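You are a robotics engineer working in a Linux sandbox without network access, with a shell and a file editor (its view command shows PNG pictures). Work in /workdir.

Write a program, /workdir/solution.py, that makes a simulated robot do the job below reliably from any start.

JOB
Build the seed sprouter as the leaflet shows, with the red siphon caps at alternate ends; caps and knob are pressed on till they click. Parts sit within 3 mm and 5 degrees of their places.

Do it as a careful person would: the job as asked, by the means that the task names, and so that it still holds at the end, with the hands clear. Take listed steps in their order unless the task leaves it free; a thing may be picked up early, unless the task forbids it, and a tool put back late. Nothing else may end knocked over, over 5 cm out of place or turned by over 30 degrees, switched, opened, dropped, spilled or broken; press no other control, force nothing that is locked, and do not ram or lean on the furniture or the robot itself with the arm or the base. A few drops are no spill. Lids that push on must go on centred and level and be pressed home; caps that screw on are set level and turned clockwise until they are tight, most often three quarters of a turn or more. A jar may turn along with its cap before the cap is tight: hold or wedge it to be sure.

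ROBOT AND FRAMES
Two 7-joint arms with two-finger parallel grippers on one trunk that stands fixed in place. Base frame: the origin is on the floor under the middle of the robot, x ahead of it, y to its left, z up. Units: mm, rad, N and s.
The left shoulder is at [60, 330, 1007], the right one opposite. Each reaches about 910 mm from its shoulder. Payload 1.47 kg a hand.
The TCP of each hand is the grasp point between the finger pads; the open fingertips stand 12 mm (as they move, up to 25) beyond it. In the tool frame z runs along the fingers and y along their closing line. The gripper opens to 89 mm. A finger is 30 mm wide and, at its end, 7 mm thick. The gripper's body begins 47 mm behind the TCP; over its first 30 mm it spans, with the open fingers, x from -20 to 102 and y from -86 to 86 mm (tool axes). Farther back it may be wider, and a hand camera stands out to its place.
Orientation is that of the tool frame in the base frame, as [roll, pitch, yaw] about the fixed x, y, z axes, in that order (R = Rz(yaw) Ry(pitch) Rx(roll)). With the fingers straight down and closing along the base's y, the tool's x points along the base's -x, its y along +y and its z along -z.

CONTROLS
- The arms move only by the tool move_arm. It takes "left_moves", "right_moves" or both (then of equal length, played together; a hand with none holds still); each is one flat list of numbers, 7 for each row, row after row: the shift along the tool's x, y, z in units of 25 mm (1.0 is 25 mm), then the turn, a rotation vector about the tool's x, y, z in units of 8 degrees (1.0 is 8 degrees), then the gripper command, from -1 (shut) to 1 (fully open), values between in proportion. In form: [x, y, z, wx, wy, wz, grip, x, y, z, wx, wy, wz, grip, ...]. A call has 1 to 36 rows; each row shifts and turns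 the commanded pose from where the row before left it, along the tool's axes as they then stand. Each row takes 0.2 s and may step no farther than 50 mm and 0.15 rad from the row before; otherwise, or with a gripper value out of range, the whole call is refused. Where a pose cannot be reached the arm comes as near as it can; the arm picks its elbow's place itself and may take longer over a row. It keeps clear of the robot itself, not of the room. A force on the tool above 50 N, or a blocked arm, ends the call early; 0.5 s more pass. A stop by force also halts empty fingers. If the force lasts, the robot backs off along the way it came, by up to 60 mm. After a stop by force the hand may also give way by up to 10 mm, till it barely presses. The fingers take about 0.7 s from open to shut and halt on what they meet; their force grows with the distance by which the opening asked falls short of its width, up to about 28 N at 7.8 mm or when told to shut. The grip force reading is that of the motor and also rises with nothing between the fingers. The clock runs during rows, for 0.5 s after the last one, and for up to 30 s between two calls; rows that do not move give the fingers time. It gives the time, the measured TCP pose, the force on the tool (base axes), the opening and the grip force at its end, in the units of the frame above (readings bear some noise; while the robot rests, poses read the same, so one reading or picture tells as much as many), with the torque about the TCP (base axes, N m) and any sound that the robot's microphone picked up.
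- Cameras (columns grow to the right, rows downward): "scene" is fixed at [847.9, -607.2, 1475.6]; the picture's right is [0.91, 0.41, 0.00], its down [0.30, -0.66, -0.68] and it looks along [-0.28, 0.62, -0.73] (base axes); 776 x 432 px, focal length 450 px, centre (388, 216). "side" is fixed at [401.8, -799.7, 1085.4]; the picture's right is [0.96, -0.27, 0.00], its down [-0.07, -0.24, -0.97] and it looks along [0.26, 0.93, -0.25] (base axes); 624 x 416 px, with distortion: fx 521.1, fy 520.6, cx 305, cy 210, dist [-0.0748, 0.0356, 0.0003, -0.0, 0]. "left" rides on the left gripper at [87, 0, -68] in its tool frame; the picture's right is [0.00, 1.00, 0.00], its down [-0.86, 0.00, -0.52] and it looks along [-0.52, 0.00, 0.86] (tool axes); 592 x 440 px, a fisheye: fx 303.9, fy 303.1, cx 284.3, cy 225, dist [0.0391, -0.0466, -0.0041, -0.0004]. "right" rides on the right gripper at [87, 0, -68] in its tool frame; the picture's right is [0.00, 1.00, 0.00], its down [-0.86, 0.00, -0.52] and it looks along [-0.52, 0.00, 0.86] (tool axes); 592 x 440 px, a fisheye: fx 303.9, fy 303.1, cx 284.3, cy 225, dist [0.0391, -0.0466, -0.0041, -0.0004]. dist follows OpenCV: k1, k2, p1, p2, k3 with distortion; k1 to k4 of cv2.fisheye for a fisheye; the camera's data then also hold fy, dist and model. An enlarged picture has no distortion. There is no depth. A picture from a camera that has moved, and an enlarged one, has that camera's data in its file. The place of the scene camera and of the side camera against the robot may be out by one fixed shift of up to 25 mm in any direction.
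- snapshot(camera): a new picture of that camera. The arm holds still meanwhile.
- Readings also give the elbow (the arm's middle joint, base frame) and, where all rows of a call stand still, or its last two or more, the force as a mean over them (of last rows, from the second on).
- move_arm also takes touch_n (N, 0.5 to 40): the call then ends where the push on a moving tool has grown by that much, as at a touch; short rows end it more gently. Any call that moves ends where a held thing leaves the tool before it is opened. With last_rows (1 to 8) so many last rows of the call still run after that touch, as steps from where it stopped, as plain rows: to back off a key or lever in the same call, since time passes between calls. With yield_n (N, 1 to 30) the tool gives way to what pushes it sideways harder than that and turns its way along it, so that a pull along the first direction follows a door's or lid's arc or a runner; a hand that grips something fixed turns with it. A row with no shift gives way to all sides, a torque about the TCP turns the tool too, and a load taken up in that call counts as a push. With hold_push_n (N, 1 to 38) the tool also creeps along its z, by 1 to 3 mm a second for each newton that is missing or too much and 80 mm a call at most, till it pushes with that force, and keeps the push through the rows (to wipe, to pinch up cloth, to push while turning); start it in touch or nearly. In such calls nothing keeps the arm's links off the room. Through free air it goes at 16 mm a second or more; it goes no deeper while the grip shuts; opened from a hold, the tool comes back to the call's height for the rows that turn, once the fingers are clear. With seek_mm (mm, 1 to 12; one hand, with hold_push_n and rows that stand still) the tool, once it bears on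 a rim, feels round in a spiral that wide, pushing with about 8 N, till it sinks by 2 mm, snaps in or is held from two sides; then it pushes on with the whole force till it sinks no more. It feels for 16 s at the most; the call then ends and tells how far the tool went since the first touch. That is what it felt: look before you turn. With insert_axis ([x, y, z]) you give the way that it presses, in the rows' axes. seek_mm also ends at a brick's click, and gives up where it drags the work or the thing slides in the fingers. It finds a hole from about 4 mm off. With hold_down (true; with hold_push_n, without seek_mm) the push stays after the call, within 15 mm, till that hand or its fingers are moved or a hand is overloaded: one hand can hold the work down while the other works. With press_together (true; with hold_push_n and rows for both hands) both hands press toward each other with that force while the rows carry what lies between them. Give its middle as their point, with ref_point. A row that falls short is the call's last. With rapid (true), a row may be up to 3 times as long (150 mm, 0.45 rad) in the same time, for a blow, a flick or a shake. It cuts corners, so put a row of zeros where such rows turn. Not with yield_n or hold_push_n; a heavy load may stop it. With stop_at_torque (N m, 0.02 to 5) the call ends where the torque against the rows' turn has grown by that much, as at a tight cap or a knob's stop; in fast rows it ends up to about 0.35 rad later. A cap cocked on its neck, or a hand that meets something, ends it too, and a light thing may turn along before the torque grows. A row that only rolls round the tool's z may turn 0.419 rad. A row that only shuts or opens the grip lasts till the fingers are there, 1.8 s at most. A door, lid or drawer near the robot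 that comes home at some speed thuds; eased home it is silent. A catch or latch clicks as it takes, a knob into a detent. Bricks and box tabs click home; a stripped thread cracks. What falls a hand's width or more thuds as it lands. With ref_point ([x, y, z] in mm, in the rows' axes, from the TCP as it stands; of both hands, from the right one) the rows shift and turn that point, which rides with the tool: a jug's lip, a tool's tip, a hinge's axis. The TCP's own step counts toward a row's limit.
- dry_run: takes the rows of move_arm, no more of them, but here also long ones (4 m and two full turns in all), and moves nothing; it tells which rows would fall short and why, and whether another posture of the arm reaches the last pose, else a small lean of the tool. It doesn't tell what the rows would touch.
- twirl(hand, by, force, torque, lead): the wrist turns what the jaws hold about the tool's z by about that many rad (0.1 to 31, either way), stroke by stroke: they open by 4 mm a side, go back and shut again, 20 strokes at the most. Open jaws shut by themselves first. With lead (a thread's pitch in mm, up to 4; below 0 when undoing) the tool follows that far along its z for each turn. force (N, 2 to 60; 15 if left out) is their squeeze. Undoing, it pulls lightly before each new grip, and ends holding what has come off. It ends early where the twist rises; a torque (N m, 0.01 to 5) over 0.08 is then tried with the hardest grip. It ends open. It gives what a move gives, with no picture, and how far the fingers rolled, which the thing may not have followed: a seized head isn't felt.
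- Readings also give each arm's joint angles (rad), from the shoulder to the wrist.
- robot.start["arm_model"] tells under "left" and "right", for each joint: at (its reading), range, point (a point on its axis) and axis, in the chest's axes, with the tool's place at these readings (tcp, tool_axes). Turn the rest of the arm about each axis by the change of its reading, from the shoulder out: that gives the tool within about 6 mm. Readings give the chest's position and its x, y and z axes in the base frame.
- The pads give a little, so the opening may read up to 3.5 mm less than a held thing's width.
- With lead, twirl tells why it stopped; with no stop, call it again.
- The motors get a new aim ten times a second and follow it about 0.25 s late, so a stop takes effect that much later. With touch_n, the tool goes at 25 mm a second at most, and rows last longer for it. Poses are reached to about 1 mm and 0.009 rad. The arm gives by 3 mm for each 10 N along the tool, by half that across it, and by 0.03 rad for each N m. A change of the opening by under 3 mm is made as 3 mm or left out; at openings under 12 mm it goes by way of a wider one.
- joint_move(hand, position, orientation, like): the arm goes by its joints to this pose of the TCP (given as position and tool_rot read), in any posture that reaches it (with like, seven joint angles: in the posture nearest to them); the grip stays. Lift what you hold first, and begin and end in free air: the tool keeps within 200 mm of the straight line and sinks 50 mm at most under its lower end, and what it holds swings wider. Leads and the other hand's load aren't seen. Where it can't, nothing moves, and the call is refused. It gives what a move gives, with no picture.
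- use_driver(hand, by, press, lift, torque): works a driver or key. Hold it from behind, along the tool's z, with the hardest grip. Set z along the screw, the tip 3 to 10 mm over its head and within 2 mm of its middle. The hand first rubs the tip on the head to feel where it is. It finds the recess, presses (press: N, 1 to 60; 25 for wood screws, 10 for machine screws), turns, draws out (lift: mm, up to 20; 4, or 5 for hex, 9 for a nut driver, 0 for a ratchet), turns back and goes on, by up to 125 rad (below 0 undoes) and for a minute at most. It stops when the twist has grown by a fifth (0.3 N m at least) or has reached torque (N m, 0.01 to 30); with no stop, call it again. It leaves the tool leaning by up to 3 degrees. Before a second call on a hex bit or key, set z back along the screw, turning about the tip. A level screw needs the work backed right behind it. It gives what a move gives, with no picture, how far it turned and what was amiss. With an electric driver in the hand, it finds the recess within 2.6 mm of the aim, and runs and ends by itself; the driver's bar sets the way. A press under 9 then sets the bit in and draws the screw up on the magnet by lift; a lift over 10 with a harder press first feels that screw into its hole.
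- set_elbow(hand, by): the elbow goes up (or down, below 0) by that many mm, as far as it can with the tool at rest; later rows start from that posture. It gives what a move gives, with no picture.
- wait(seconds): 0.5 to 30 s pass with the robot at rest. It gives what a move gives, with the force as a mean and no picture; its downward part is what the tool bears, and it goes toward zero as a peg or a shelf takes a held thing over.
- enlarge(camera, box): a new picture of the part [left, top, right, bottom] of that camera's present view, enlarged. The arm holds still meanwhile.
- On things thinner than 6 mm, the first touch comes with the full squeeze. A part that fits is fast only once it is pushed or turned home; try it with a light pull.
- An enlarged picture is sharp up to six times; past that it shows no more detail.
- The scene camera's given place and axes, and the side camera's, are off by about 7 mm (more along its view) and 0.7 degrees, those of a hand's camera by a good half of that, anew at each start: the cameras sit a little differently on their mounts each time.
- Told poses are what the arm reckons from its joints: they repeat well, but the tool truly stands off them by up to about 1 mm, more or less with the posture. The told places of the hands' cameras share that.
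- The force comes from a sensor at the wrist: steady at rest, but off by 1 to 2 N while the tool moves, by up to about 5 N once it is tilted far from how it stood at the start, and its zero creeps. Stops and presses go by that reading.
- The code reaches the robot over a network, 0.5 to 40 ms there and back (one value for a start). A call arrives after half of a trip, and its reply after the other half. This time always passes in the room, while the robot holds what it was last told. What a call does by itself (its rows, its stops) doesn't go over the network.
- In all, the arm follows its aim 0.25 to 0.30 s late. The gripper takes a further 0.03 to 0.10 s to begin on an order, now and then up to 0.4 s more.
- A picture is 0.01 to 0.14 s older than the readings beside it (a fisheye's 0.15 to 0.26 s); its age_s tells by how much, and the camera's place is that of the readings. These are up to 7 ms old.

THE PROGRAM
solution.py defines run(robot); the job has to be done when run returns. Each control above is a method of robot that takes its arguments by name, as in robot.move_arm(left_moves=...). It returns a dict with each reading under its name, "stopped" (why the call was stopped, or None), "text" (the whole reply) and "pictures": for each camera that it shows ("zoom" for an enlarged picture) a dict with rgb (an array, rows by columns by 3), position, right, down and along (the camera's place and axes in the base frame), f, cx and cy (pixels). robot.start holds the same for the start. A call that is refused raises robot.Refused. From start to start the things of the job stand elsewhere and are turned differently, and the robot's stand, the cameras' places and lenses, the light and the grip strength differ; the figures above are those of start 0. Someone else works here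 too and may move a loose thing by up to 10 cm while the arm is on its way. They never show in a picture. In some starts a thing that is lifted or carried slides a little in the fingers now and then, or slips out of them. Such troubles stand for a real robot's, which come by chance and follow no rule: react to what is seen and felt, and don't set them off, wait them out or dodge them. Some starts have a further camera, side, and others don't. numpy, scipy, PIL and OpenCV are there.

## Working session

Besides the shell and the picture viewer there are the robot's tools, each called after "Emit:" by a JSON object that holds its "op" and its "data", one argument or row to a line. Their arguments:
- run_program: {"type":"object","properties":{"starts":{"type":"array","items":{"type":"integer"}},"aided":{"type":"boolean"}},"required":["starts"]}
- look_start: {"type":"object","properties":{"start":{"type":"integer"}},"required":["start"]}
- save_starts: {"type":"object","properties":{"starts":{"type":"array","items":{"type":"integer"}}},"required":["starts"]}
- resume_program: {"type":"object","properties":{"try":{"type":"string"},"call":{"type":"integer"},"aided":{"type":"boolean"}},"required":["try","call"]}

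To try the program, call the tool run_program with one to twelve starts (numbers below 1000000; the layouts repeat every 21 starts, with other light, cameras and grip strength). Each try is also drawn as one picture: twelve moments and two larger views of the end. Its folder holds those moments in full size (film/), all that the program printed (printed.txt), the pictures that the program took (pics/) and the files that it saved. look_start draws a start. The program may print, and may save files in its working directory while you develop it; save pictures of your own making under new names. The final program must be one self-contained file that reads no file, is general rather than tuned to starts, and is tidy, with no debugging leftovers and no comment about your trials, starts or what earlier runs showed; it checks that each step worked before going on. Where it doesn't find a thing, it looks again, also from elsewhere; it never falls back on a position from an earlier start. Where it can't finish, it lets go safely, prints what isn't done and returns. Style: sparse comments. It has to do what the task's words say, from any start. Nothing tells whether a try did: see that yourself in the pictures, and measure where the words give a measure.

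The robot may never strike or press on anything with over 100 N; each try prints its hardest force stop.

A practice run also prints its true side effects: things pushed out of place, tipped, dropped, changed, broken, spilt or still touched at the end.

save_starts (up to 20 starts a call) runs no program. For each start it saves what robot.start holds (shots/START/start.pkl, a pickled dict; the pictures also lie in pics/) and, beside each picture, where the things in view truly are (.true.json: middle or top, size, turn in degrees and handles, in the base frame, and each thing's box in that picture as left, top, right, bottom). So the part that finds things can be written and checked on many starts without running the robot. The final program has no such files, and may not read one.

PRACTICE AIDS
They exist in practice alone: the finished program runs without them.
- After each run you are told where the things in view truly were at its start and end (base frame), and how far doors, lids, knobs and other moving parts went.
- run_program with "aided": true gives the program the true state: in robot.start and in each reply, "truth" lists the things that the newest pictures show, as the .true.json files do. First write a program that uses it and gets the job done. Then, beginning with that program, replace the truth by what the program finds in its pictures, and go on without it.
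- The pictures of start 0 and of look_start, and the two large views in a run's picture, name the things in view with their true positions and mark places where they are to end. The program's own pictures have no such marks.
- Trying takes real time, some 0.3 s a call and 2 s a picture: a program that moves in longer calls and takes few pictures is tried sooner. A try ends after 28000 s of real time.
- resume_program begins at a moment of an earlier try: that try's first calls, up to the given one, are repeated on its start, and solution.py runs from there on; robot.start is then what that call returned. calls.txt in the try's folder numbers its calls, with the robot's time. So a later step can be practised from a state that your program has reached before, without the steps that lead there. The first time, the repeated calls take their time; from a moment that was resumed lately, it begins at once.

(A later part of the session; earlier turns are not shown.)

```bash
cd /workdir; cat dev/g_job.py
```

```text
# The job.

OVERLOOKS = np.array([(-110, -340), (-10, -220), (-110, -80), (-110, 80), (0, 200), (-110, 340), (0, 450)])
DITHER = ((0, 0, 0), (0, 0, 0), (1.3, 0, 0), (-1.3, 0, 0), (0, 1.3, 0), (0, -1.3, 0))
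SLIDES = ((-5, 0, 0), (5, 0, 0), (-5, 0, 5), (0, 0, 5), (5, 0, 5))
GOOD_FIT, LIFT = 0.28, 15.0


class Job:
    def __init__(self, robot):
        self.robot = robot
        self.arms = [Arm(robot, "right"), Arm(robot, "left")]
        self.scene = Scene()
        self.done = []
        self.doubtful = []

    # Moving.

    def go(self, arm, T):
        if not arm.load and arm.gap > arm.opening + 20:
            arm.grip(arm.opening)
        way = self.scene.route(arm, T) if self.scene.board is not None else arm.sweep(arm.aim, T)
        if arm.follow(way):
            raise Trouble(f"the {arm.name} hand was stopped on its way")

    def go_home(self, arm):
        if np.linalg.norm(arm.aim[:3, 3] - arm.home[:3, 3]) > 20:
            try:
                self.go(arm, arm.home)
            except Trouble:
                if arm.stopped or arm.tcp[2, 3] < self.scene.skyline() + 70:
                    raise
                arm.unwind()
        if arm.skew.max() > 0.5:
            arm.unwind()

    def travel(self, arm, T):
        for other in self.arms:
            if other is not arm or arm.skew[[0, 2]].max() > 1.5 and not arm.load:
                self.go_home(other)
        self.go(arm, T)

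    def clear_pose(self, arm, *poses):
        """The pose nearest above one of those given in which the hand is in reach and well clear of things."""
        for T, rise in itertools.product(poses, range(0, 250, 10)):
            P = arm.within_reach(raised(T, rise))
            if arm.strain(P) < 1 and gaps(arm.volume(P), self.scene.obstacles(arm.load)).min() > 10:
                return P
        raise Trouble("there is no place to look from")

    def other(self, arm):
        return self.arms[arm is self.arms[0]]

    def nearer_arm(self, xy):
        return min(self.arms, key=lambda arm: np.linalg.norm(arm.shoulder[:2] - xy))

    # Looking.

    def overlook(self, xy):
        arm = self.nearer_arm(xy)
        R = hand_down(180, 31)
        arm.opening = OPEN
        self.travel(arm, arm.within_reach(pose((*xy, 1130) - R @ arm.mount[:3, 3], R)))
        if not arm.calibrated:
            arm.calibrated = arm.calibrate()
        return arm.look()

    def survey(self):
        """Looks the table over, twice if need be, and finds the stack and the parts that are still to be fitted."""
        scene, views = self.scene, []
        wanted = Counter([BASIN, *ORDER]) - Counter(self.done)
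        if scene.board is None:
            for arm in self.arms:
                self.go_home(arm)
            views = [self.overlook((600, 300)), self.overlook((600, -200))]
            scene.board = find_board(views)
        for places in (OVERLOOKS, OVERLOOKS[::-1] * (-1, 1) - (110, 70)):
            for x, y in places:
                xy = apply(scene.board, (x, y, 0))[:2]
                if all(np.linalg.norm(view.eye[:2] - xy) > 60 for view in views):
                    views.append(self.overlook(xy))
            if scene.stack:
                scene.top = find_stack(views, scene.stack[-1], scene.top)
            cloth = find_cloth(views, scene.board)
            found = find_parts(views, scene.board, cloth, wanted, scene.stack_box() if scene.stack else None)
            if scene.stack:
                kind = ORDER[len(self.done) - 1]
                found = find_fallen(views, kind, scene.top, scene.seats(kind)[0][2, 3], scene.stack_boxes()[1:]) + found
            if not wanted - Counter(fit.shape.kind for fit in found):
                break
        found.sort(key=lambda fit: (sum(np.linalg.norm(fit.pose[:2, 3] - xy) < 12 for xy in self.doubtful), -fit.score))
        scene.cloth = GRID[cloth]
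        scene.loose = [Part(fit.shape, fit.pose) for kind, count in wanted.items()
                       for fit in [fit for fit in found if fit.shape.kind is kind][:count]]
        note("survey", scene.board[:3, 3], [(f.shape.name, f.pose[:3, 3].round(), f.score) for f in found])  #dbg
        if not scene.holders:
            scene.holders = [(at_height(part.pose, scene.ground + 4), np.array([6.0, 38, 4]))
                             for part in scene.loose if part.shape is DIVIDER]
        if scene.stack and ORDER[len(self.done) - 1] is DIVIDER:
            self.search_lid()

    def search_lid(self):
        """Looks from close by for a divider on the lid, which doesn't show from afar."""
        scene = self.scene
        for lid in scene.nearest(LID):
            view = self.look_closely(self.nearer_arm(lid.centre[:2]), lid, hand_down(180, 20), margin=30)
            for fit in find_on_lid(view, lid.pose, scene.stack_boxes()):
                twins = [part for part in scene.nearest(DIVIDER) if np.linalg.norm((part.pose - fit.pose)[:2, 3]) < 35]
                scene.loose = [*scene.without(*twins).loose, Part(fit.shape, fit.pose)]

    def ground(self, arm):
        """The board's height as this arm knows it, and how uncertain that is."""
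        if arm.ground is None:
            return self.scene.ground, 1.3 if self.scene.stack else 2.5
        return arm.ground, 0.4

    def refit(self, arm, part, view):
        """Measures a loose part in a close picture."""
        shape, (ground, doubt) = part.shape, self.ground(arm)
        boxes = self.scene.loose_boxes(part) + self.scene.stack_boxes()
        if abs(part.pose[2, 3] - ground) > 7 or self.scene.carrier(part):
            ground, doubt = part.pose[2, 3], 3
        if shape.round and not part.known:
            fit = fit_round(view, shape.kind, part.pose[:2, 3], ground, doubt, boxes)
        elif tilt_of(part.pose) > 5 and not shape.round or self.scene.astray(part):
            fit = Fit([view], shape, part.pose, spread(8, 5, 4, 5), CLOSE, boxes)
        else:
            trust = spread(8, doubt, 0.5, 5 if len(shape.turns) < 3 else 0.5)
            fit = Fit([view], shape, flat(*part.pose[:2, 3], ground, yaw_of(part.pose)), trust, CLOSE, boxes)
        if fit.score < 0.6 and not (shape.round or shape is DIVIDER or part.known):
            fit = max(fit, fit_leaning([view], shape, part.pose, boxes, CLOSE), key=lambda fit: fit.score)
        note("refit", shape.name, fit.shape.kind.ways.index(fit.shape), fit.score, fit.count, fit.pose[:3, 3], offset(part.pose, fit.pose) * DEG, view=view, fit=fit)  #dbg
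        if fit.score < (GOOD_FIT if shape.round or shape is DIVIDER else 0.43):
            self.doubtful.append(part.pose[:2, 3])
            raise Trouble(f"the {shape.name} is not where it was seen")
        part.shape, part.pose = fit.shape, fit.pose
        if shape is TRAY and not part.known:
            sign = post_end(view, part.pose)
            note("post", sign)  #dbg
            part.known = abs(sign) > 0.12
            if sign < 0:
                part.pose = part.pose @ flat(0, 0, 0, np.pi)
        else:
            part.known = True

    def look_closely(self, arm, part, R, aside=0.0, margin=14.0):
        """A picture of a loose part from close by, with the hand's axes at R; of a stray divider from the side."""
        shape = part.shape
        top = part.centre + UP * shape.height / 2
        distance = 60 if shape.round else 85 if shape is DIVIDER else 125
        arm.opening = shape.opening if shape.round else 60 if shape is DIVIDER else OPEN
        sideways = 60 * self.scene.astray(part) * np.sign(R[:, 1] @ (top - arm.shoulder))
        back = aside + 12 * (not shape.round), sideways, distance
        self.travel(arm, self.clear_pose(arm, *(pose(top - axes @ back, axes) for axes in (R, hand_down(180, 20)))))
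        return arm.look(shape.corners(part.pose), margin)

    def look_at_stack(self, arm, near):
        """A picture from a place near a pose from which the stack's top shows past the load."""
        scene = self.scene
        rim = apply(scene.top, np.c_[outline(68, 48, 0, 0, 8, 6), np.full(28, scene.stack[-1].height)])
        best = -1, None
        for x, y, z in itertools.product((0, -40, -80, 40), (0, -60, 60, -120, 120), (0, 40)):
            T = raised(shifted(near, unit(near[:3, :2].T * (1, 1, 0)).T @ (x, y)), z)
            safe = not arm.load or not (x or y) or scene.over_board(T @ arm.held, 30)
            if safe and arm.strain(T) < 0.97 and gaps(arm.volume(T), scene.obstacles(arm.load)).min() > 8:
                view = arm.view(arm.lens, T)
                seen = view.shows(view.project(rim), 25) & ~view.hidden(rim, view.hand)
                best = max(best, (seen.mean() - np.linalg.norm((x, y, z)) / 400, T), key=lambda option: option[0])
        self.travel(arm, near if best[1] is None else best[1])
        return arm.look(rim, 10)

    def fit_top(self, arm, view):
        scene, (ground, doubt) = self.scene, self.ground(arm)
        guess = flat(*scene.top[:2, 3], ground + scene.stack_height(), yaw_of(scene.top))
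        fit = Fit([view], scene.stack[-1], guess, spread(5, doubt + 0.3, 0.3, 3), CLOSE[1:])
        note("stack", scene.stack[-1].name, fit.score, fit.count, fit.pose[:3, 3], offset(scene.top, fit.pose) * DEG, view=view, fit=fit)  #dbg
        if fit.score > 0.4:
            scene.top = flat(*fit.pose[:3, 3], yaw_of(fit.pose))
            if arm.axis is None or np.linalg.norm(arm.axis - scene.top[:2, 3]) > 6:
                arm.axis = scene.top[:2, 3] - scene.lean
            scene.lean = scene.top[:2, 3] - arm.axis
        return fit.score > 0.4

    def measure_load(self, arm, suspicious=False):
        """Measures how the held part sits between the pads; a small slide needs clear evidence."""
        shape = arm.load.shape
        if not arm.holds(shape):
            raise Trouble(f"the {shape.name} slipped out of the fingers")
        guess, small = arm.tcp @ arm.held, shape.half[0] < 20
        view = arm.look(shape.corners(guess), 6) if small else arm.look()
        view.hand = hand_boxes(arm.tcp, shape.width - 1)
        pinch = pose((0, 0, 7 - TIP)) @ arm.held
        firm, loose = (seen_from(pinch, np.diag(np.r_[x, 0.4, z, np.radians([0.7, pitch, 0.7])] ** -2.0))
                       for x, z, pitch in ((0.7, 0.3, 0.8), (4, 4, 9)))
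        # In the shade of the pads a small part shows its outline, but not its colour.
        model = copy.copy(shape)
        model.colour = "any" if shape.round else shape.colour
        moved = [Fit([view], model, guess, loose, (10, 7, 5, 3, 1.5, 1))]
        moved += [Fit([view], model, guess, loose, (6, 4, 2, 1.5, 1), start=arm.tcp @ pose(slide) @ arm.held, tries=40)
                  for slide in SLIDES if small]
        fits = Fit([view], model, guess, firm, (2, 1.5, 1)), max(moved, key=lambda fit: fit.merit)
        for fit in fits: note("load", shape.name, fit.score, fit.merit, fit.count, arm.gap, offset(np.eye(4), pose((0, 0, 7 - TIP)) @ inv(arm.tcp) @ fit.pose @ inv(arm.held) @ pose((0, 0, TIP - 7))) * DEG, view=view, fit=fit)  #dbg
        if shape.kind is not DIVIDER and max(fit.score for fit in fits) < 0.22:
            raise Trouble(f"the {shape.name} is not held as planned")
        slid = fits[1].merit > fits[0].merit * (1 if suspicious else 1.2) + 2
        if slid: note("SLID")  #dbg
        arm.held = inv(arm.tcp) @ fits[int(slid)].pose

    # Taking up and putting down.

    def grasp(self, arm, part, G):
        """Pinches a part with the tool at G in its frame, and lifts it.

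        Beside a low part the fingers feel for the ground; beside cloth they creep in from the free side.
        """
        scene, shape, rise = self.scene, part.shape, 30
        note("take", shape.name, arm.name, 180 - tilt_of(part.pose @ G), (part.pose @ G)[:3, 3])  #dbg
        along = unit((part.pose @ G)[:3, 0] * (1, 1, 0))
        aside = 16 * along * np.sign(along @ scene.off_cloth(part))
        arm.opening = shape.width + 8 if aside.any() else shape.opening
        self.travel(arm, shifted(part.pose @ G, aside + UP * rise))
        view = arm.look() if shape.half[0] > 20 else arm.look(shape.corners(part.pose), 6)
        self.refit(arm, part, view)
        T = part.pose @ G
        arm.align(shifted(T, aside + UP * rise), 0.8)
        low = shape.round or shape in (LID, FLAT_DIVIDER)
        if arm.lower(rise - 8 * low, 6, 5):
            raise Trouble(f"the fingers did not come down beside the {shape.name}")
        if shape is FLAT_DIVIDER:
            arm.lower(18, 3, 1.5)
            arm.shift(-UP * 2.5)
        elif low:
            depth = lowest_tip(T) - part.pose[2, 3] - (LID.height if shape is LID else 0)
            if not arm.lower(depth + 19, 3, 1.5):
                raise Trouble(f"the {shape.name} does not rest where it seemed to")
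            felt = arm.tcp[2, 3] + depth - T[2, 3]
            note("felt", felt, part.pose[2, 3] + felt, arm.force)  #dbg
            if shape is CAP and scene.on_board(part) and abs(felt) < 6:
                arm.ground = part.pose[2, 3] + felt
                self.refit(arm, part, view)
            T = at_height(part.pose @ G, T[2, 3] + felt)
            for share in (1, 0) if aside.any() else (0,):
                arm.align(shifted(T, aside * share), 0.8, step=3)
        arm.grip(0)
        note("gripped", arm.gap, arm.force, offset(T, arm.tcp) * DEG)  #dbg
        if not arm.holds(shape):
            arm.grip(shape.opening)
            raise Trouble(f"the fingers missed the {shape.name}")
        miss = offset(arm.tcp, part.pose @ G)
        arm.load, arm.held = part, nudge(miss * (1, 0, 1, 0, 1, 0)) @ inv(G)
        if arm.follow([shifted(arm.aim, aside + UP * h) for h in (3, LIFT + 10 * (shape is DIVIDER))], step=10):
            raise Trouble(f"the {shape.name} did not come up")

    def prepare(self, part, targets, regrasp=True):
        """Gets a part ready to be brought to one of the targets; gives the arm, the grasp and the tool's last pose."""
        scene, looked, upright = self.scene, [], regrasp and part.shape.round
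        for attempt in range(16):
            effort, plan = (np.inf, None) if part.toppled and upright else scene.plan(part, targets, self.arms)
            arm, G, P, Q = plan or (self.nearer_arm(part.centre[:2]), None, None, None)
            if arm not in looked or not part.known:
                R = (P @ G)[:3, :3] if plan else hand_down(180, 20)
                self.refit(arm, part, self.look_closely(arm, part, R, 15 * (looked.count(arm) % 3)))
                looked.append(arm)
                continue
            if part.toppled and upright:
                self.tip(part)
                continue
            places = scene.handier_places(part, targets, self.arms, effort) if regrasp and targets and effort > REGRASP else []
            if places:
                self.move(part, places)
                regrasp, looked = False, []
            elif plan:
                return arm, inv(part.pose) @ P @ G, Q @ G
            elif regrasp and self.make_room(part) or self.drag(part, targets):
                looked = []
            else:
                break
        raise Trouble(f"no grasp serves for the {part.shape.name}")

    def placing(self, arm, targets):
        """The handiest of the poses that the held part may take."""
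        shape = arm.load.shape
        obstacles = self.scene.obstacles(arm.load)
        poses = [T @ S for T in targets for S in shape.turns]
        costs = [self.scene.effort(arm, T @ inv(arm.held), shape.opening, 45, obstacles) + 0.03 * (i // len(shape.turns))
                 for i, T in enumerate(poses)]
        if min(costs, default=np.inf) == np.inf:
            raise Trouble(f"the {shape.name} can't be set down as it is held")
        return poses[np.argmin(costs)]

    def let_go(self, arm, rise):
        shape = arm.load.shape
        arm.load = None
        arm.grip(shape.opening)
        arm.shift(UP * rise, step=10)

    def set_down(self, arm, T):
        """Lowers the held part until it touches the board, the tool ending in T, and lets it go."""
        part = arm.load
        arm.align(at_height(T, arm.tcp[2, 3]), 1.0)
        arm.lower(arm.tcp[2, 3] - T[2, 3] + 12)
        if arm.tcp[2, 3] > T[2, 3] + 10:
            self.scene.loose.append(Part(part.shape, T @ arm.held))
            raise Trouble(f"something is in the way of the {part.shape.name}")
        part.pose = arm.tcp @ arm.held
        note("put", part.pose[:3, 3], arm.force)  #dbg
        self.let_go(arm, 35)

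    def move(self, part, places, regrasp=False):
        arm, G, _ = self.prepare(part, places, regrasp)
        self.grasp(arm, part, G)
        Q = self.placing(arm, places)
        self.travel(arm, raised(Q @ inv(arm.held), LIFT))
        self.measure_load(arm)
        self.set_down(arm, Q @ inv(arm.held))
        return arm

    def put_aside(self, part, keep_off=()):
        """Brings a part to a free place on the board that suits the way it lies."""
        if not part.known:
            self.prepare(part, [], False)
        self.move(part, self.scene.resting_places(part, self.arms, keep_off=keep_off))

    def make_room(self, part):
        """Moves the nearest neighbour away from a part; tells whether there was one."""
        scene, box = self.scene, part.shape.box(part.pose)
        apart = {other: gaps([box], [other.shape.box(other.pose)])[0, 0] for other in scene.loose
                 if other is not part and other.shape is not DIVIDER}
        for other in sorted(apart, key=apart.get):
            places = scene.resting_places(other, self.arms, keep_off=[box]) if apart[other] < 50 else []
            if places and scene.plan(other, places, self.arms)[1]:
                self.move(other, places)
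                return True
        return False

    def drag(self, part, targets):
        """Slides a low part, under the shut fingers, to where they can get round it; tells whether that was tried."""
        plan = part.shape not in (*CONTAINERS, DIVIDER) and self.scene.dragging(part, targets, self.arms)
        if plan:
            arm, T, way = plan
            note("drag", arm.name, T[:3, 3], T[:3, 2], way)  #dbg
            arm.opening = 0
            self.travel(arm, raised(T, 25))
            arm.align(raised(T, 25), 1.5)
            arm.lower(35)
            arm.follow([shifted(arm.aim, v) for v in way[1:]], step=5.1, hold_push_n=5)
            arm.aim = raised(arm.tcp, -3)
            arm.shift(UP * 35, step=10)
            part.pose, part.known = shifted(part.pose, way[-1]), False
        return bool(plan)

    def tip(self, part):
        """Turns a cap or knob that isn't upright by a quarter, or brings it to a place where that can be done."""
        scene = self.scene
        plan = scene.on_board(part) and scene.tipping(part, self.arms)
        if plan:
            arm, A, B = plan
            self.grasp(arm, part, inv(part.pose) @ A)
            self.travel(arm, raised(B, LIFT))
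            self.set_down(arm, B)
        else:
            places = (T for T in scene.resting_places(part, self.arms, 24)
                      if scene.without(part).tipping(Part(part.shape, T), self.arms))
            self.move(part, list(itertools.islice(places, 4)))
        part.pose, part.known = flat(*part.centre[:2], scene.ground), False

    def hand_over(self, part):
        """Takes a divider that lies flat by its edges and passes it to the other hand; gives that hand."""
        giver, G, _ = self.prepare(part, [])
        # A grip in the middle leaves no room for the other hand.
        if abs(G[1, 3]) < 14:
            self.put_aside(part)
            giver, G, _ = self.prepare(part, [])
        taker = self.other(giver)
        self.grasp(giver, part, G)
        self.measure_load(giver, True)
        A, D, G = self.scene.meeting(giver, taker)
        self.travel(giver, A)
        taker.opening = DIVIDER.opening + 4
        self.go(taker, A @ D @ G @ pose(-UP * 45))
        guess = giver.tcp @ D
        fit = Fit([taker.look(DIVIDER.corners(guess), 8)], DIVIDER, guess, spread(2, 2, 3, 3), CLOSE[1:],
                  hand_boxes(giver.tcp, giver.gap))
        note("offered", fit.score, fit.count, offset(guess, fit.pose) * DEG, view=taker.look(DIVIDER.corners(guess), 8), fit=fit)  #dbg
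        B = (fit.pose if fit.score > GOOD_FIT else guess) @ G
        taker.align(B @ pose(-UP * 20))
        if not giver.holds(FLAT_DIVIDER) or taker.follow([taker.aim @ pose(UP * 20)], step=4, touch_n=5):
            taker.follow([taker.aim @ pose(-UP * 45)], step=10)
            raise Trouble("the divider was not passed on")
        taker.grip(0)
        part.shape, part.pose = DIVIDER, B @ inv(G)
        taker.load, taker.held, giver.load = part, inv(G), None
        giver.grip(FLAT_DIVIDER.opening)
        giver.follow([giver.aim @ pose(-UP * 50)], step=10)
        self.measure_load(taker, True)
        return taker

    # Fitting.

    def insert(self, arm, T, hover):
        """Lowers the held part onto its seat, the tool ending in T; tells whether it went home."""
        shape = arm.load.shape
        entry = {CAP: 15, DIVIDER: 34, KNOB: 15}.get(shape, 10)
        self.travel(arm, raised(T, hover))
        arm.align(raised(T, hover), 1.0)
        if not arm.holds(shape) or arm.lower(hover - entry, 5, 5):
            return False
        arm.align(raised(T, entry))
        arm.heard = ""

        def seated():
            return arm.tcp[2, 3] - T[2, 3] < (3.5 if shape.round else 2)

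        def clicked():
            return "snap" in arm.heard or "click" in arm.heard

        touched = arm.lower(entry + 7, 4, 1.5)
        note("touch", shape.name, arm.tcp[:3, 3] - T[:3, 3], arm.force)  #dbg
        # A divider that sticks high in its slots would only be wedged by pressing.
        if not (touched and (seated() or shape is not DIVIDER and arm.press(12 if shape.round else 5, seated))):
            return False
        home = not shape.round or arm.press(34, clicked)
        note("pressed", shape.name, home, arm.tcp[:3, 3] - T[:3, 3], arm.force)  #dbg
        return home

    def fit_on(self, arm, seen):
        """Sets the held part in its place on the stack, which the arm may just have seen; gives that place."""
        scene, shape = self.scene, arm.load.shape
        hover = {CAP: 45, DIVIDER: 48, KNOB: 28}.get(shape, 30)
        for attempt, dither in enumerate(DITHER):
            Q = self.placing(arm, scene.seats(shape))
            seat, above = inv(scene.top) @ Q, raised(Q @ inv(arm.held), hover)
            if seen and not attempt:
                self.travel(arm, above)
            elif not self.fit_top(arm, self.look_at_stack(arm, above)):
                raise Trouble("the stack is not where it was seen")
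            self.measure_load(arm, attempt > 0)
            Q = scene.top @ seat
            T = Q @ inv(arm.held) @ pose(dither)
            if self.insert(arm, T, hover) and arm.holds(shape):
                if shape in (*STACKED, KNOB):
                    plumb = -np.clip(scene.lean, -len(scene.stack), len(scene.stack))
                    note("plumb", plumb)  #dbg
                    Q, scene.lean = shifted(Q, (*plumb, 0)), scene.lean + plumb
                    with contextlib.suppress(Trouble):
                        arm.align(at_height(Q @ inv(arm.held), arm.tcp[2, 3]), 0.4)
                self.let_go(arm, hover)
                return Q
            note("RETRY")  #dbg
            arm.follow([at_height(arm.aim, T[2, 3] + hover)], step=10)
        raise Trouble(f"the {shape.name} does not go home")

    def check(self, arm, part):
        """Looks whether a part that was let go has stayed on its seat, and notes where it is if not."""
        scene, shape, seat = self.scene, part.shape, part.pose
        before = scene.top, scene.stack
        if shape in STACKED:
            scene.top, scene.stack = seat, [*scene.stack, shape]
            boxes, trust, limit = [], spread(3, 3, 3, 3), 2.8
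        else:
            boxes, trust, limit = scene.stack_boxes()[1:], spread(2, 1.5, 1, 1), 4.5
        for rise in (20, 60):
            view = self.look_at_stack(arm, raised(arm.aim, rise))
            fit = Fit([view], shape, seat, trust, CLOSE[2:], boxes)
            note("check", shape.name, fit.score, fit.count, offset(seat, fit.pose) * DEG, view=view, fit=fit)  #dbg
            if fit.score > 0.2 and max(fit.pose[2, 3] - seat[2, 3], tilt_of(fit.pose)) < limit:
                return True
        scene.top, scene.stack = before
        if fit.score < GOOD_FIT:
            raise Trouble(f"the {shape.name} did not stay in its place")
        part.pose = fit.pose
        return False

    # The steps.

    def pick_out(self):
        """Puts caps and knobs that have fallen into other loose parts back on the board."""
        for part in self.scene.loose:
            if part.shape.round and self.scene.carrier(part):
                self.put_aside(part)

    def set_up_basin(self):
        scene = self.scene
        basin = next((part for part in scene.loose if part.shape is BASIN), None)
        if not basin:
            raise Trouble("the drip basin is not in sight")
        site, in_way = scene.building_site(basin, self.arms)
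        for part in in_way:
            self.put_aside(part, [BASIN.box(site)])
        arm = self.move(basin, [site], True)
        self.refit(arm, basin, self.look_closely(arm, basin, arm.aim[:3, :3]))
        if tilt_of(basin.pose) > 3 or np.linalg.norm(basin.pose[:2, 3] - site[:2, 3]) > 15:
            raise Trouble("the drip basin does not stand in its place")
        scene.loose.remove(basin)
        scene.board = at_height(scene.board, basin.pose[2, 3] - BOARD.height)
        scene.stack, scene.top = [BASIN], flat(*basin.pose[:3, 3], yaw_of(basin.pose))

    def add(self, shape):
        scene = self.scene
        part = next(iter(scene.nearest(shape)), None)
        if not part:
            raise Trouble(f"no {shape.name} is in sight")
        for _ in range(2):
            if part.shape is FLAT_DIVIDER:
                arm, seen = self.hand_over(part), False
            else:
                arm, G, T = self.prepare(part, scene.seats(shape))
                seen = shape in STACKED and self.fit_top(arm, self.look_at_stack(arm, raised(T, 60)))
                self.grasp(arm, part, G)
            part.pose = self.fit_on(arm, seen)
            scene.loose.remove(part)
            if self.check(arm, part):
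                scene.divided = shape in (DIVIDER, CAP)
                return
            scene.loose.append(part)
        raise Trouble(f"the {shape.name} does not stay in its place")

    def put_away(self, arm):
        """Frees a hand of its load, wherever that sits between the fingers, just above the board."""
        with contextlib.suppress(Trouble):
            Q = self.placing(arm, self.scene.resting_places(arm.load, [arm], 12))
            self.travel(arm, raised(Q @ inv(arm.held), 25))
        arm.lower(lowest_tip(arm.tcp) - self.scene.ground + 8)
        self.let_go(arm, 35)

    def free_hands(self):
        for arm in self.arms:
            if arm.gap < 1.2:
                arm.load = None
            with contextlib.suppress(Trouble):
                if arm.aim[2, 3] < 1000:
                    arm.follow([arm.within_reach(raised(arm.aim, 40))], step=10)
            if arm.load:
                self.put_away(arm)

    def build(self):
        steps = [BASIN, *ORDER]
        failures, known = 0, False
        while len(self.done) < len(steps):
            shape = steps[len(self.done)]
            try:
                if not known:
                    self.free_hands()
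                    self.survey()
                known = False
                self.pick_out()
                if shape is BASIN:
                    self.set_up_basin()
                else:
                    self.add(shape)
                self.done.append(shape)
                self.scene.failed, failures, known = [], 0, True
            except (Trouble, self.robot.Refused) as trouble:
                note("TROUBLE", trouble)  #dbg
                print("trouble:", trouble)  #dbg
                self.scene.failed += [arm.aim for arm in self.arms]
                failures += 1
                if failures > 8:
                    left = ", ".join(shape.name for shape in steps[len(self.done):])
                    print(f"Stopped, as {trouble}. Not fitted: {left}.")
                    return

    def withdraw(self):
        for step in (self.free_hands, self.free_hands, *(functools.partial(self.go_home, arm) for arm in self.arms)):
            with contextlib.suppress(Trouble, self.robot.Refused):
                step()


def run(robot):
    job = Job(robot)
    job.build()
    job.withdraw()
```

```bash
cd /workdir; cat dev/a_geom.py dev/b_shapes.py dev/c_vision.py
```

```text
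"""Builds the seed sprouter: basin, three trays with cap and divider, tank, lid and knob."""
import contextlib
import copy
import functools
import itertools
from collections import Counter

import cv2
import numpy as np
from scipy.ndimage import maximum_filter1d
from scipy.spatial.transform import Rotation

UP = np.array([0.0, 0.0, 1.0])
TURN = 2 * np.pi


def unit(v):
    return v / np.maximum(np.linalg.norm(v, axis=-1, keepdims=True), 1e-12)


def rot(v):
    return Rotation.from_rotvec(np.asarray(v, float)).as_matrix()


def rotvec(R):
    return Rotation.from_matrix(R[:3, :3]).as_rotvec()


def pose(p=(0, 0, 0), R=None):
    T = np.eye(4)
    T[:3, 3] = p
    if R is not None:
        T[:3, :3] = R
    return T


def flat(x, y, z, yaw=0.0):
    return pose((x, y, z), rot(UP * yaw))


def inv(T):
    return pose(-T[:3, :3].T @ T[:3, 3], T[:3, :3].T)


def apply(T, P):
    return np.asarray(P, float) @ T[:3, :3].T + T[:3, 3]


def nudge(d):
    return pose(d[:3], rot(d[3:]))


def offset(A, B):
    """The shift and turn from A to B, in A's axes."""
    D = inv(A) @ B
    return np.r_[D[:3, 3], rotvec(D)]


def shifted(T, v):
    return pose(T[:3, 3] + v, T[:3, :3])


def raised(T, h):
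    return shifted(T, UP * h)


def at_height(T, z):
    return raised(T, z - T[2, 3])


def yaw_of(T):
    return np.arctan2(T[1, 0] - T[0, 1], T[0, 0] + T[1, 1])


def tilt_of(T):
    return np.degrees(np.arccos(np.clip(T[2, 2], -1, 1)))


def wrap(a, period=TURN):
    return (a + period / 2) % period - period / 2


def hand_down(yaw, lean=0.0):
    """Tool axes with the fingers down; a positive lean raises the camera's side (degrees)."""
    return rot(UP * np.radians(yaw)) @ np.diag([-1.0, 1.0, -1.0]) @ rot((0, np.radians(lean), 0))


class Trouble(Exception):
    """A step did not go as planned."""


# Parts. Each has its origin in the middle of its underside, z up; a tray's post is at its +x end.

def outline(a, b, r, arcs, along_x, along_y):
    """Corner points of a rounded rectangle with half sizes a and b, anticlockwise."""
    centres = np.array([(1, 1), (-1, 1), (-1, -1), (1, -1), (1, 1)]) * (a - r, b - r)
    points = []
    for k in range(4):
        turns = (k + np.arange(arcs + 1) / max(arcs, 1)) * np.pi / 2
        arc = r * np.c_[np.cos(turns), np.sin(turns)]
        steps = along_y if k % 2 else along_x
        points += list(centres[k] + arc[:-1])
        points += [centres[k] + (centres[k + 1] - centres[k]) * i / steps + arc[-1] for i in range(steps)]
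    return np.array(points)


def lofted(rings, arcs, along_x=0, along_y=0):
    """Edges of the surface through the rings (a, b, r, z, kind), listed from the bottom up and inward.

    An edge is (start, end, normal of one face, normal of the other, sharp, within the outline).
    """
    V = np.array([np.c_[p, np.full(len(p), z)] for a, b, r, z, _ in rings
                  for p in [outline(a, b, r, arcs, along_x, along_y)]])
    W = np.roll(V, -1, axis=1)
    N = unit(np.cross(W[:-1] - V[:-1], V[1:] - V[:-1]))
    ends = np.broadcast_to(UP, V[:1].shape)
    N = np.concatenate([-ends, N, ends])
    edges = []
    for i, (*_, kind) in enumerate(rings):
        for j in range(V.shape[1]):
            if kind != "hidden":
                edges.append((V[i, j], W[i, j], N[i, j], N[i + 1, j], kind != "smooth", kind == "inner"))
            if i and kind != "inner" and "hidden" != kind and N[i, j] @ N[i, j - 1] < 0.9999:
                count = int(np.ceil(np.linalg.norm(V[i, j] - V[i - 1, j]) / 7))
                cuts = np.linspace(V[i - 1, j], V[i, j], count + 1)
                edges += [(p, q, N[i, j - 1], N[i, j], arcs == 0, False) for p, q in zip(cuts, cuts[1:])]
    return edges


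def turned(profile, arcs):
    return lofted([(r, r, r, z, kind) for r, z, kind in profile], arcs)


def container(foot, height):
    return lofted([(68, 48, 8, foot, "sharp"), (68, 48, 8, height, "sharp"),
                   (66.3, 46.3, 6.3, height, "inner"), (65, 45, 5, height - 1.3, "inner"),
                   (65, 45, 5, foot + 2, "hidden")], 3, 10, 7)


def lid_edges():
    edges = lofted([(68, 48, 8, 5, "sharp"), (68, 48, 8, 8, "sharp")], 3, 10, 7)
    for x in (-52, -46, -40, -34, 34, 40, 46, 52):
        for side in (-1, 1):
            for y in (-15, -5, 5):
                p = np.array([x + side * 1.0, y, 8.0])
                edges.append((p, p + (0, 10, 0), UP, np.array([-side * 0.01, 0, -1.0]), True, False))
    return edges


def finger_edges():
    """The outline of the open fingers in the tool frame, as the hand's camera sees it."""
    lines = [((15, 52.1, 8), (15, 52.1, -7), (0, 1, 0), (1, 0, 0)),
             ((13.8, 47.2, 11.7), (13.8, 51, 11.7), (0, 0, 1), (1, 0, 0)),
             ((10, 44.6, 10.8), (-10, 44.6, 10.8), (0, 0, 1), (0, -1, 0)),
             ((-14.6, 44.6, 6), (-14.6, 44.6, -22), (-1, 0, 0), (0, -1, 0))]
    edges = []
    for mirror in ((1, 1, 1), (1, -1, 1)):
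        for a, b, n1, n2 in np.array(lines, float) * mirror:
            cuts = np.linspace(a, b, 6)
            edges += [(p, q, n1, n2, True, False) for p, q in zip(cuts, cuts[1:])]
    return edges


OPEN, TIP, PAD = 88.8, 25.2, 14.0
LEANS = {lean: abs(lean) / 25 for lean in (0, 8, -8, 16, -16, 24, -24, 32, 40)}


class Shape:
    """A kind of part, lying one way up. Its grips are (x, y, fingertips' height, tool's yaw, room on the pads, cost)."""

    def __init__(self, name, colour, half, height, edges, grips=(), width=3.0, symmetry=2):
        self.name, self.colour, self.height = name, colour, height
        self.half = np.array([*half, height / 2])
        self.middle = UP * height / 2
        self.start, self.end, self.n1, self.n2, self.sharp, self.inner = map(np.array, zip(*edges))
        self.grips, self.width, self.leans = grips, width, LEANS
        self.opening = min(width + (12 if min(half) < 13 else 15), OPEN)
        self.turns = [flat(0, 0, 0, TURN * k / symmetry) for k in range(symmetry)]
        self.round = max(half) < 20
        self.kind, self.frame, self.ways = self, np.eye(4), [self]

    def toppled(self, degrees, grips, width, symmetry):
        """Adds the way the part lies when it is tipped about its y axis."""
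        R = rot((0, np.radians(degrees), 0))
        low, high = (self.start @ R.T).min(0), (self.start @ R.T).max(0)
        frame = pose(-np.r_[(low + high)[:2] / 2, low[2]], R)
        edges = zip(apply(frame, self.start), apply(frame, self.end), self.n1 @ R.T, self.n2 @ R.T, self.sharp, self.inner)
        shape = Shape(self.name, self.colour, (high - low)[:2] / 2, (high - low)[2], edges, grips, width, symmetry)
        shape.kind, shape.frame = self, frame
        self.ways.append(shape)
        return shape

    def box(self, T, margin=0.0):
        return T @ pose(self.middle), self.half + margin

    def corners(self, T):
        return apply(T, self.middle + self.half * list(itertools.product((-1, 1), repeat=3)))


def wall_grips(z, places):
    ends = [(x, y, z, yaw, 0, abs(y) / 30) for x in (-66.5, 66.5) for y in (0, -22, 22) for yaw in (90, 270)]
    return ends + [(x, y, z, yaw, 0, 0) for x in places for y in (-46.5, 46.5) for yaw in (0, 180)]


def pinches(z, room, yaws=(0,)):
    """Grips on a small part, with the middle of the pads or near one of their sides."""
    return [(d * np.cos(np.radians(yaw)), d * np.sin(np.radians(yaw)), z, yaw, room * (d == 0), abs(d) / 9)
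            for d in (0, -9.5, 9.5) for yaw in yaws]


BASIN = Shape("drip basin", "white", (68, 48), 40, container(0, 40), wall_grips(22, (0,)))
TRAY = Shape("seed tray", "green", (68, 48), 38, container(5, 38), wall_grips(21, (-30, 30)), symmetry=1)
TANK = Shape("water tank", "blue", (68, 48), 38, container(5, 38), wall_grips(21, (0,)))
LID = Shape("lid", "white", (68, 48), 8, lid_edges(), [(0, 0, 8.3, yaw, 8, 0) for yaw in range(0, 180, 30)], 8)
DIVIDER = Shape("divider", "white", (1.5, 44.5), 24,
                lofted([(0.95, 42.6, 0, 0, "sharp"), (1.5, 44.6, 0, 2, "smooth"),
                        (1.5, 44.6, 0, 22, "smooth"), (0.95, 42.6, 0, 24, "sharp")], 0, 2, 10),
                [(0, y, 11.5, 90, 0, abs(y) / 30) for y in (0, -18, 18)])
CAP = Shape("siphon cap", "red", (8, 8), 16, turned([(8, 0, "sharp"), (8, 14, "sharp"), (6, 16, "sharp")], 3),
            pinches(3, 6), 16, 24)
KNOB = Shape("knob", "green", (13, 13), 22,
             turned([(11.1, 0, "sharp"), (12.95, 11, "smooth"), (13, 18, "smooth"), (12, 19.8, "smooth"),
                     (5.4, 22, "smooth")], 8), pinches(4, 4), 26, 24)
CAP.toppled(180, pinches(3, 6), 16, 24)
CAP.toppled(90, pinches(1.5, 4, (0, 90, 180, 270)), 16, 1)
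KNOB.toppled(180, pinches(3, 4), 26, 24)
KNOB.toppled(80, pinches(4, 4, (0, 180)), 26, 1)
FLAT_DIVIDER = DIVIDER.toppled(90, [(0, y, 0.2, 90, 0, 2.5 * (y == 0)) for y in (-28, 28, 0)], 24, 2)
FLAT_DIVIDER.leans = {8: 0, -8: 0, 16: 0.7, -16: 0.7}
LID.leans = {lean: 5 * cost for lean, cost in LEANS.items()}
FINGERS = Shape("fingers", "black", (15, 52), 24, finger_edges())
BOARD = Shape("board", "wood", (150, 410), 16,
              lofted([(150, 410, 6, 0, "sharp"), (150, 410, 6, 16, "sharp")], 1, 12, 32))
CONTAINERS, STACKED = (BASIN, TRAY, TANK), (TRAY, TANK, LID)
POST = np.array([44.0, 0.0, 17.3])
FOOT, FLOOR, PIN_TOP = 5.0, 7.4, 19.0


def walls(shape, T):
    """Boxes for the walls of a container, or for the pin of the lid."""
    sides = [((x, 0, 19), (1.5, 48, 19)) for x in (-66.5, 66.5)] + [((0, y, 19), (68, 1.5, 19)) for y in (-46.5, 46.5)]
    pin = [((0, 0, PIN_TOP / 2), (4, 4, PIN_TOP / 2))]
    return [(T @ pose(centre), np.array(half)) for centre, half in (pin if shape is LID else sides)]


def tip_reach(gap):
    """How far the fingertips stand beyond the TCP."""
    return np.interp(gap, (25, 45, 65, 80, 89), (25.2, 23.9, 20.5, 16, 12))


def hand_boxes(T, gap):
    """Boxes round what the hand's own camera sees of it."""
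    tip = tip_reach(gap)
    parts = [((0, 0, -80), (34, 90, 35))]
    for side in (-1, 1):
        parts += [((0, side * (gap / 2 + 4.2), tip - 21), (15.5, 3.8, 21.5)),
                  ((0, side * (gap / 2 + 7), tip - 29), (12, 6.5, 21.5)),
                  ((0, side * (gap / 2 + 28), tip - 62), (13, 28, 22))]
    return [(T @ pose(centre), np.array(half, float)) for centre, half in parts]


# Pictures and the fitting of shapes to their edges.

def ramp(x, low, high):
    return np.clip((x - low) / (high - low), 0, 1)


def likeness(rgb, colour):
    """How well colours match a named one, from 0 to 1."""
    r, g, b = np.moveaxis(np.log(np.maximum(rgb, 0) + 8.0), -1, 0)
    if colour == "any":
        return np.ones_like(r)
    if colour == "green":
        return ramp(np.minimum(g - r, g - b), 0.06, 0.2)
    if colour == "blue":
        return ramp(np.minimum(b - r - 0.15, b - g), 0.05, 0.2)
    if colour == "red":
        return ramp(r - np.maximum(g, b), 0.55, 0.85)
    if colour == "pink":
        return ramp(r - g - np.abs(g - b), 0.08, 0.2)
    if colour == "wood":
        return ramp(r - b, 0.2, 0.33) * ramp(r - g, 0.0, 0.08) * ramp(r - g, 0.6, 0.45) * ramp(g - b, 0.05, 0.15)
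    if colour == "black":
        return ramp(np.maximum(np.maximum(r, g), b), 4.2, 3.9)
    spread = np.maximum(np.maximum(r, g), b) - np.minimum(np.minimum(r, g), b)
    return ramp(spread, 0.33, 0.18) * ramp(g, 3.6, 4.0)


def white_balance(rgb):
    """Gains that make the palest surfaces in a picture an even light grey."""
    logs = np.log(rgb.reshape(-1, 3)[::3] + 1.0)
    logs = logs[logs.max(1) < np.log(250)]
    pale = logs[logs[:, 2] > np.percentile(logs[:, 2], 75)]
    cast = pale - pale[:, 1:2]
    pale = pale[np.abs(cast - np.median(cast, 0)).max(1) < 0.12]
    return 160 / np.exp(pale.mean(0))


def camera_pose(picture):
    axes = np.array([picture["right"], picture["down"], picture["along"]], float).T
    return pose(picture["position"], Rotation.from_matrix(axes).as_matrix())


class View:
    """A picture with the pose of its camera (in the base frame, or in the tool's for a held thing)."""

    def __init__(self, picture, camera, hand=(), balance=1.0):
        self.picture, self.camera, self.hand = picture, camera, hand
        self.rgb = np.minimum(picture["rgb"] * balance, 255 * np.min(balance)).astype(np.float32)
        self.eye = camera[:3, 3]
        self.blurs = {}
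        self.balance = balance  #dbg

    def project(self, P):
        c = self.picture
        x, y, z = np.moveaxis((np.asarray(P, float) - self.eye) @ self.camera[:3, :3], -1, 0)
        if c.get("model") == "fisheye":
            r = np.hypot(x, y) + 1e-9
            t = np.minimum(np.arctan2(r, z), 1.3)
            scale = t * np.polyval([*c["dist"][::-1], 1], t * t) / r
        else:
            scale = 1 / np.maximum(z, 1e-3)
        return np.stack([c["cx"] - 0.5 + c["f"] * x * scale, c["cy"] - 0.5 + c.get("fy", c["f"]) * y * scale], -1)

    def shows(self, uv, border=2):
        h, w = self.rgb.shape[:2]
        return (uv > border).all(-1) & (uv < (w - 1 - border, h - 1 - border)).all(-1)

    def sample(self, uv, blur=0.0):
        blur = round(2 * blur) / 2
        if blur not in self.blurs:
            self.blurs[blur] = cv2.GaussianBlur(self.rgb, (0, 0), blur) if blur else self.rgb
        uv = np.clip(uv, -9, 9999).astype(np.float32)
        return cv2.remap(self.blurs[blur], uv[..., 0], uv[..., 1], cv2.INTER_LINEAR, borderMode=cv2.BORDER_REPLICATE)

    def hidden(self, P, boxes):
        """Whether one of the boxes (pose, half sizes) stands between the camera and each point."""
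        out = np.zeros(P.shape[:-1], bool)
        for T, half in boxes:
            eye = apply(inv(T), self.eye)
            ray = apply(inv(T), P) - eye
            ray = np.where(np.abs(ray) < 1e-9, 1e-9, ray)
            a, b = (-half - eye) / ray, (half - eye) / ray
            enter, leave = np.minimum(a, b).max(-1), np.maximum(a, b).min(-1)
            out |= (enter < leave) & (enter < 1) & (leave > 0)
        return out


def edge_clues(view, shape, T, reach, boxes):
    """Seeks steps in colour within reach (mm) of each visible edge.

    Gives how each edge moves with the pose, the steps' offsets (both in mm across the line of
    sight), the steps' weights, the size of a pixel, and which edges were used.
    """
    local = (shape.start + shape.end) / 2
    sight = unit(apply(inv(T), view.eye) - local)
    facing1, facing2 = (shape.n1 * sight).sum(1) > 0, (shape.n2 * sight).sum(1) > 0
    contour = facing1 != facing2
    P = apply(T, local)
    a, b = view.project(apply(T, shape.start)), view.project(apply(T, shape.end))
    used = (contour | (facing1 & shape.sharp)) & view.shows(a) & view.shows(b) & (np.linalg.norm(b - a, axis=1) > 0.7)
    used &= ~view.hidden(P, [*boxes, *view.hand])
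    if reach > 7:
        used &= contour & ~shape.inner
    index = np.flatnonzero(used)
    if not len(index):
        return np.zeros((0, 6)), np.zeros((0, 4)), np.zeros((0, 4)), np.zeros(0), index
    local, P, a, b = local[index], P[index], a[index], b[index]
    outer = (contour & ~shape.inner)[index]
    across = unit(b - a)[:, ::-1] * (1, -1)
    centre = view.project(P)
    grad = np.stack([((view.project(P + 0.1 * e) - centre) * across).sum(1) * 10 for e in T[:3, :3].T], 1)
    n1, n2 = shape.n1[index], shape.n2[index]
    outward = np.where(contour[index, None], n1 + n2, (n1 - n2) * np.where(n1[:, 2:] < n2[:, 2:], 1, -1))
    sign = np.where((grad * outward).sum(1) < 0, -1, 1)[:, None]
    pixel = 1 / np.linalg.norm(grad, axis=1)
    across, grad = across * sign, grad * sign * pixel[:, None]
    step = max(reach / np.median(pixel), 4.0) / 20
    blur = max(0.5, 0.7 * step)
    margin = int(np.ceil(2.0 * max(step, 1.0) / step))
    offsets = np.arange(-20 - margin, 21 + margin) * step
    spots = a[:, None] + (b - a)[:, None] * np.linspace(0.1, 0.9, 7)[:, None]
    uv = spots[:, :, None] + across[:, None, None] * offsets[:, None]
    profile = view.sample(uv.reshape(-1, len(offsets), 2), blur).reshape(len(index), 7, -1, 3).mean(1)
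    half = max(1, int(round(0.8 / step)))
    mid = np.arange(margin, margin + 41)
    slope = profile[:, mid + half] - profile[:, mid - half]
    change = np.linalg.norm(slope, axis=2)
    contrast = change / (np.linalg.norm(profile[:, mid], axis=2) + 40)
    match = likeness(profile, shape.colour)
    inside, outside = match[:, mid - margin], match[:, mid + margin]
    if shape.round:
        deeper = offsets[mid] - shape.half[0] / 10 / pixel[:, None]
        deeper = view.sample(centre[:, None] + across[:, None] * deeper[..., None], blur)
        inside = np.maximum(inside, likeness(deeper, shape.colour))
    lit_from_above = np.where(slope.sum(2) < 0, 1.0, 0.4)
    gate = np.where(outer[:, None], inside * (1 - outside * (0.85 if reach > 7 else 0.6)),
                    np.minimum(inside, outside) * lit_from_above)
    low, top, high = change[:, :-2], change[:, 1:-1], change[:, 2:]
    peak = (top > low) & (top >= high)
    shift = np.where(peak, 0.5 * (low - high) / np.minimum(low - 2 * top + high, -1e-6), 0)
    weight = peak * (gate * contrast ** 2 / (contrast ** 2 + 0.06 ** 2))[:, 1:-1]
    where = (offsets[mid[1:-1]] + shift * step) * pixel[:, None]
    best = np.argsort(-weight, axis=1)[:, :4]
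    where, weight = np.take_along_axis(where, best, 1), np.take_along_axis(weight, best, 1)
    return np.c_[grad, np.cross(local, grad)], where, weight, pixel, index


def spread(shift, height, tilt, turn):
    """Confidence in a pose from its uncertainties in mm and degrees, as an inverse covariance."""
    return np.diag(1 / np.r_[shift, shift, height, np.radians([tilt, tilt, turn])] ** 2)


def seen_from(T, trust):
    """The confidence in a part's pose, given that in the pose of a frame in which the part is at T."""
    R, p = T[:3, :3], T[:3, 3]
    carry = np.block([[R, np.cross(p, R.T).T], [0 * R, R]])
    return carry.T @ trust @ carry


class Fit:
    """The pose at which a shape's edges best match those in the views, starting from a guess."""

    def __init__(self, views, shape, guess, trust, reaches, boxes=(), start=None, tries=60):
        random = np.random.default_rng(0)
        self.shape, self.pose = shape, guess if start is None else start
        for stage, reach in enumerate(reaches, 1):
            clues = [edge_clues(view, shape, self.pose, reach, boxes) for view in views]
            J, where, weight, pixel, self.edges = map(np.concatenate, zip(*clues))
            before = offset(guess, self.pose)
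            room = np.linalg.inv(J.T @ J / max(len(J), 1) * (4 / reach) ** 2 + trust)
            d = random.standard_normal((1 if stage == len(reaches) else tries, 6)) @ np.linalg.cholesky(room).T
            d *= np.linspace(0, 1.2, len(d))[:, None]
            for share in (0.25, 0.18, 0.13, 0.1, 0.08, 0.08):
                sigma = np.maximum(share * reach, 0.6 * pixel)
                miss = where - (d @ J.T)[..., None]
                odds = weight * np.exp(-0.5 * (miss / sigma[:, None]) ** 2)
                total = odds.sum(2)
                miss = (odds * miss).sum(2) / (total + 1e-9)
                support = total / (total + 0.15)
                w = support / (1.5 * sigma) ** 2
                info = J.T @ (J * w[..., None])
                pull = (w * miss) @ J - (before + d) @ trust
                d = d + np.linalg.solve(info + trust, pull[..., None])[..., 0]
            merit = np.log1p(odds.max(2) / 0.15).sum(1) - ((before + d) @ trust * (before + d)).sum(1)
            best = np.argmax(merit)
            self.pose = self.pose @ nudge(d[best])
        self.count = len(self.edges)
        self.info, self.miss, self.support, self.merit = info[best], miss[best], support[best], merit[best]
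        self.score = self.support.sum() / max(self.count, 20 * len(views) ** 0.5)
```

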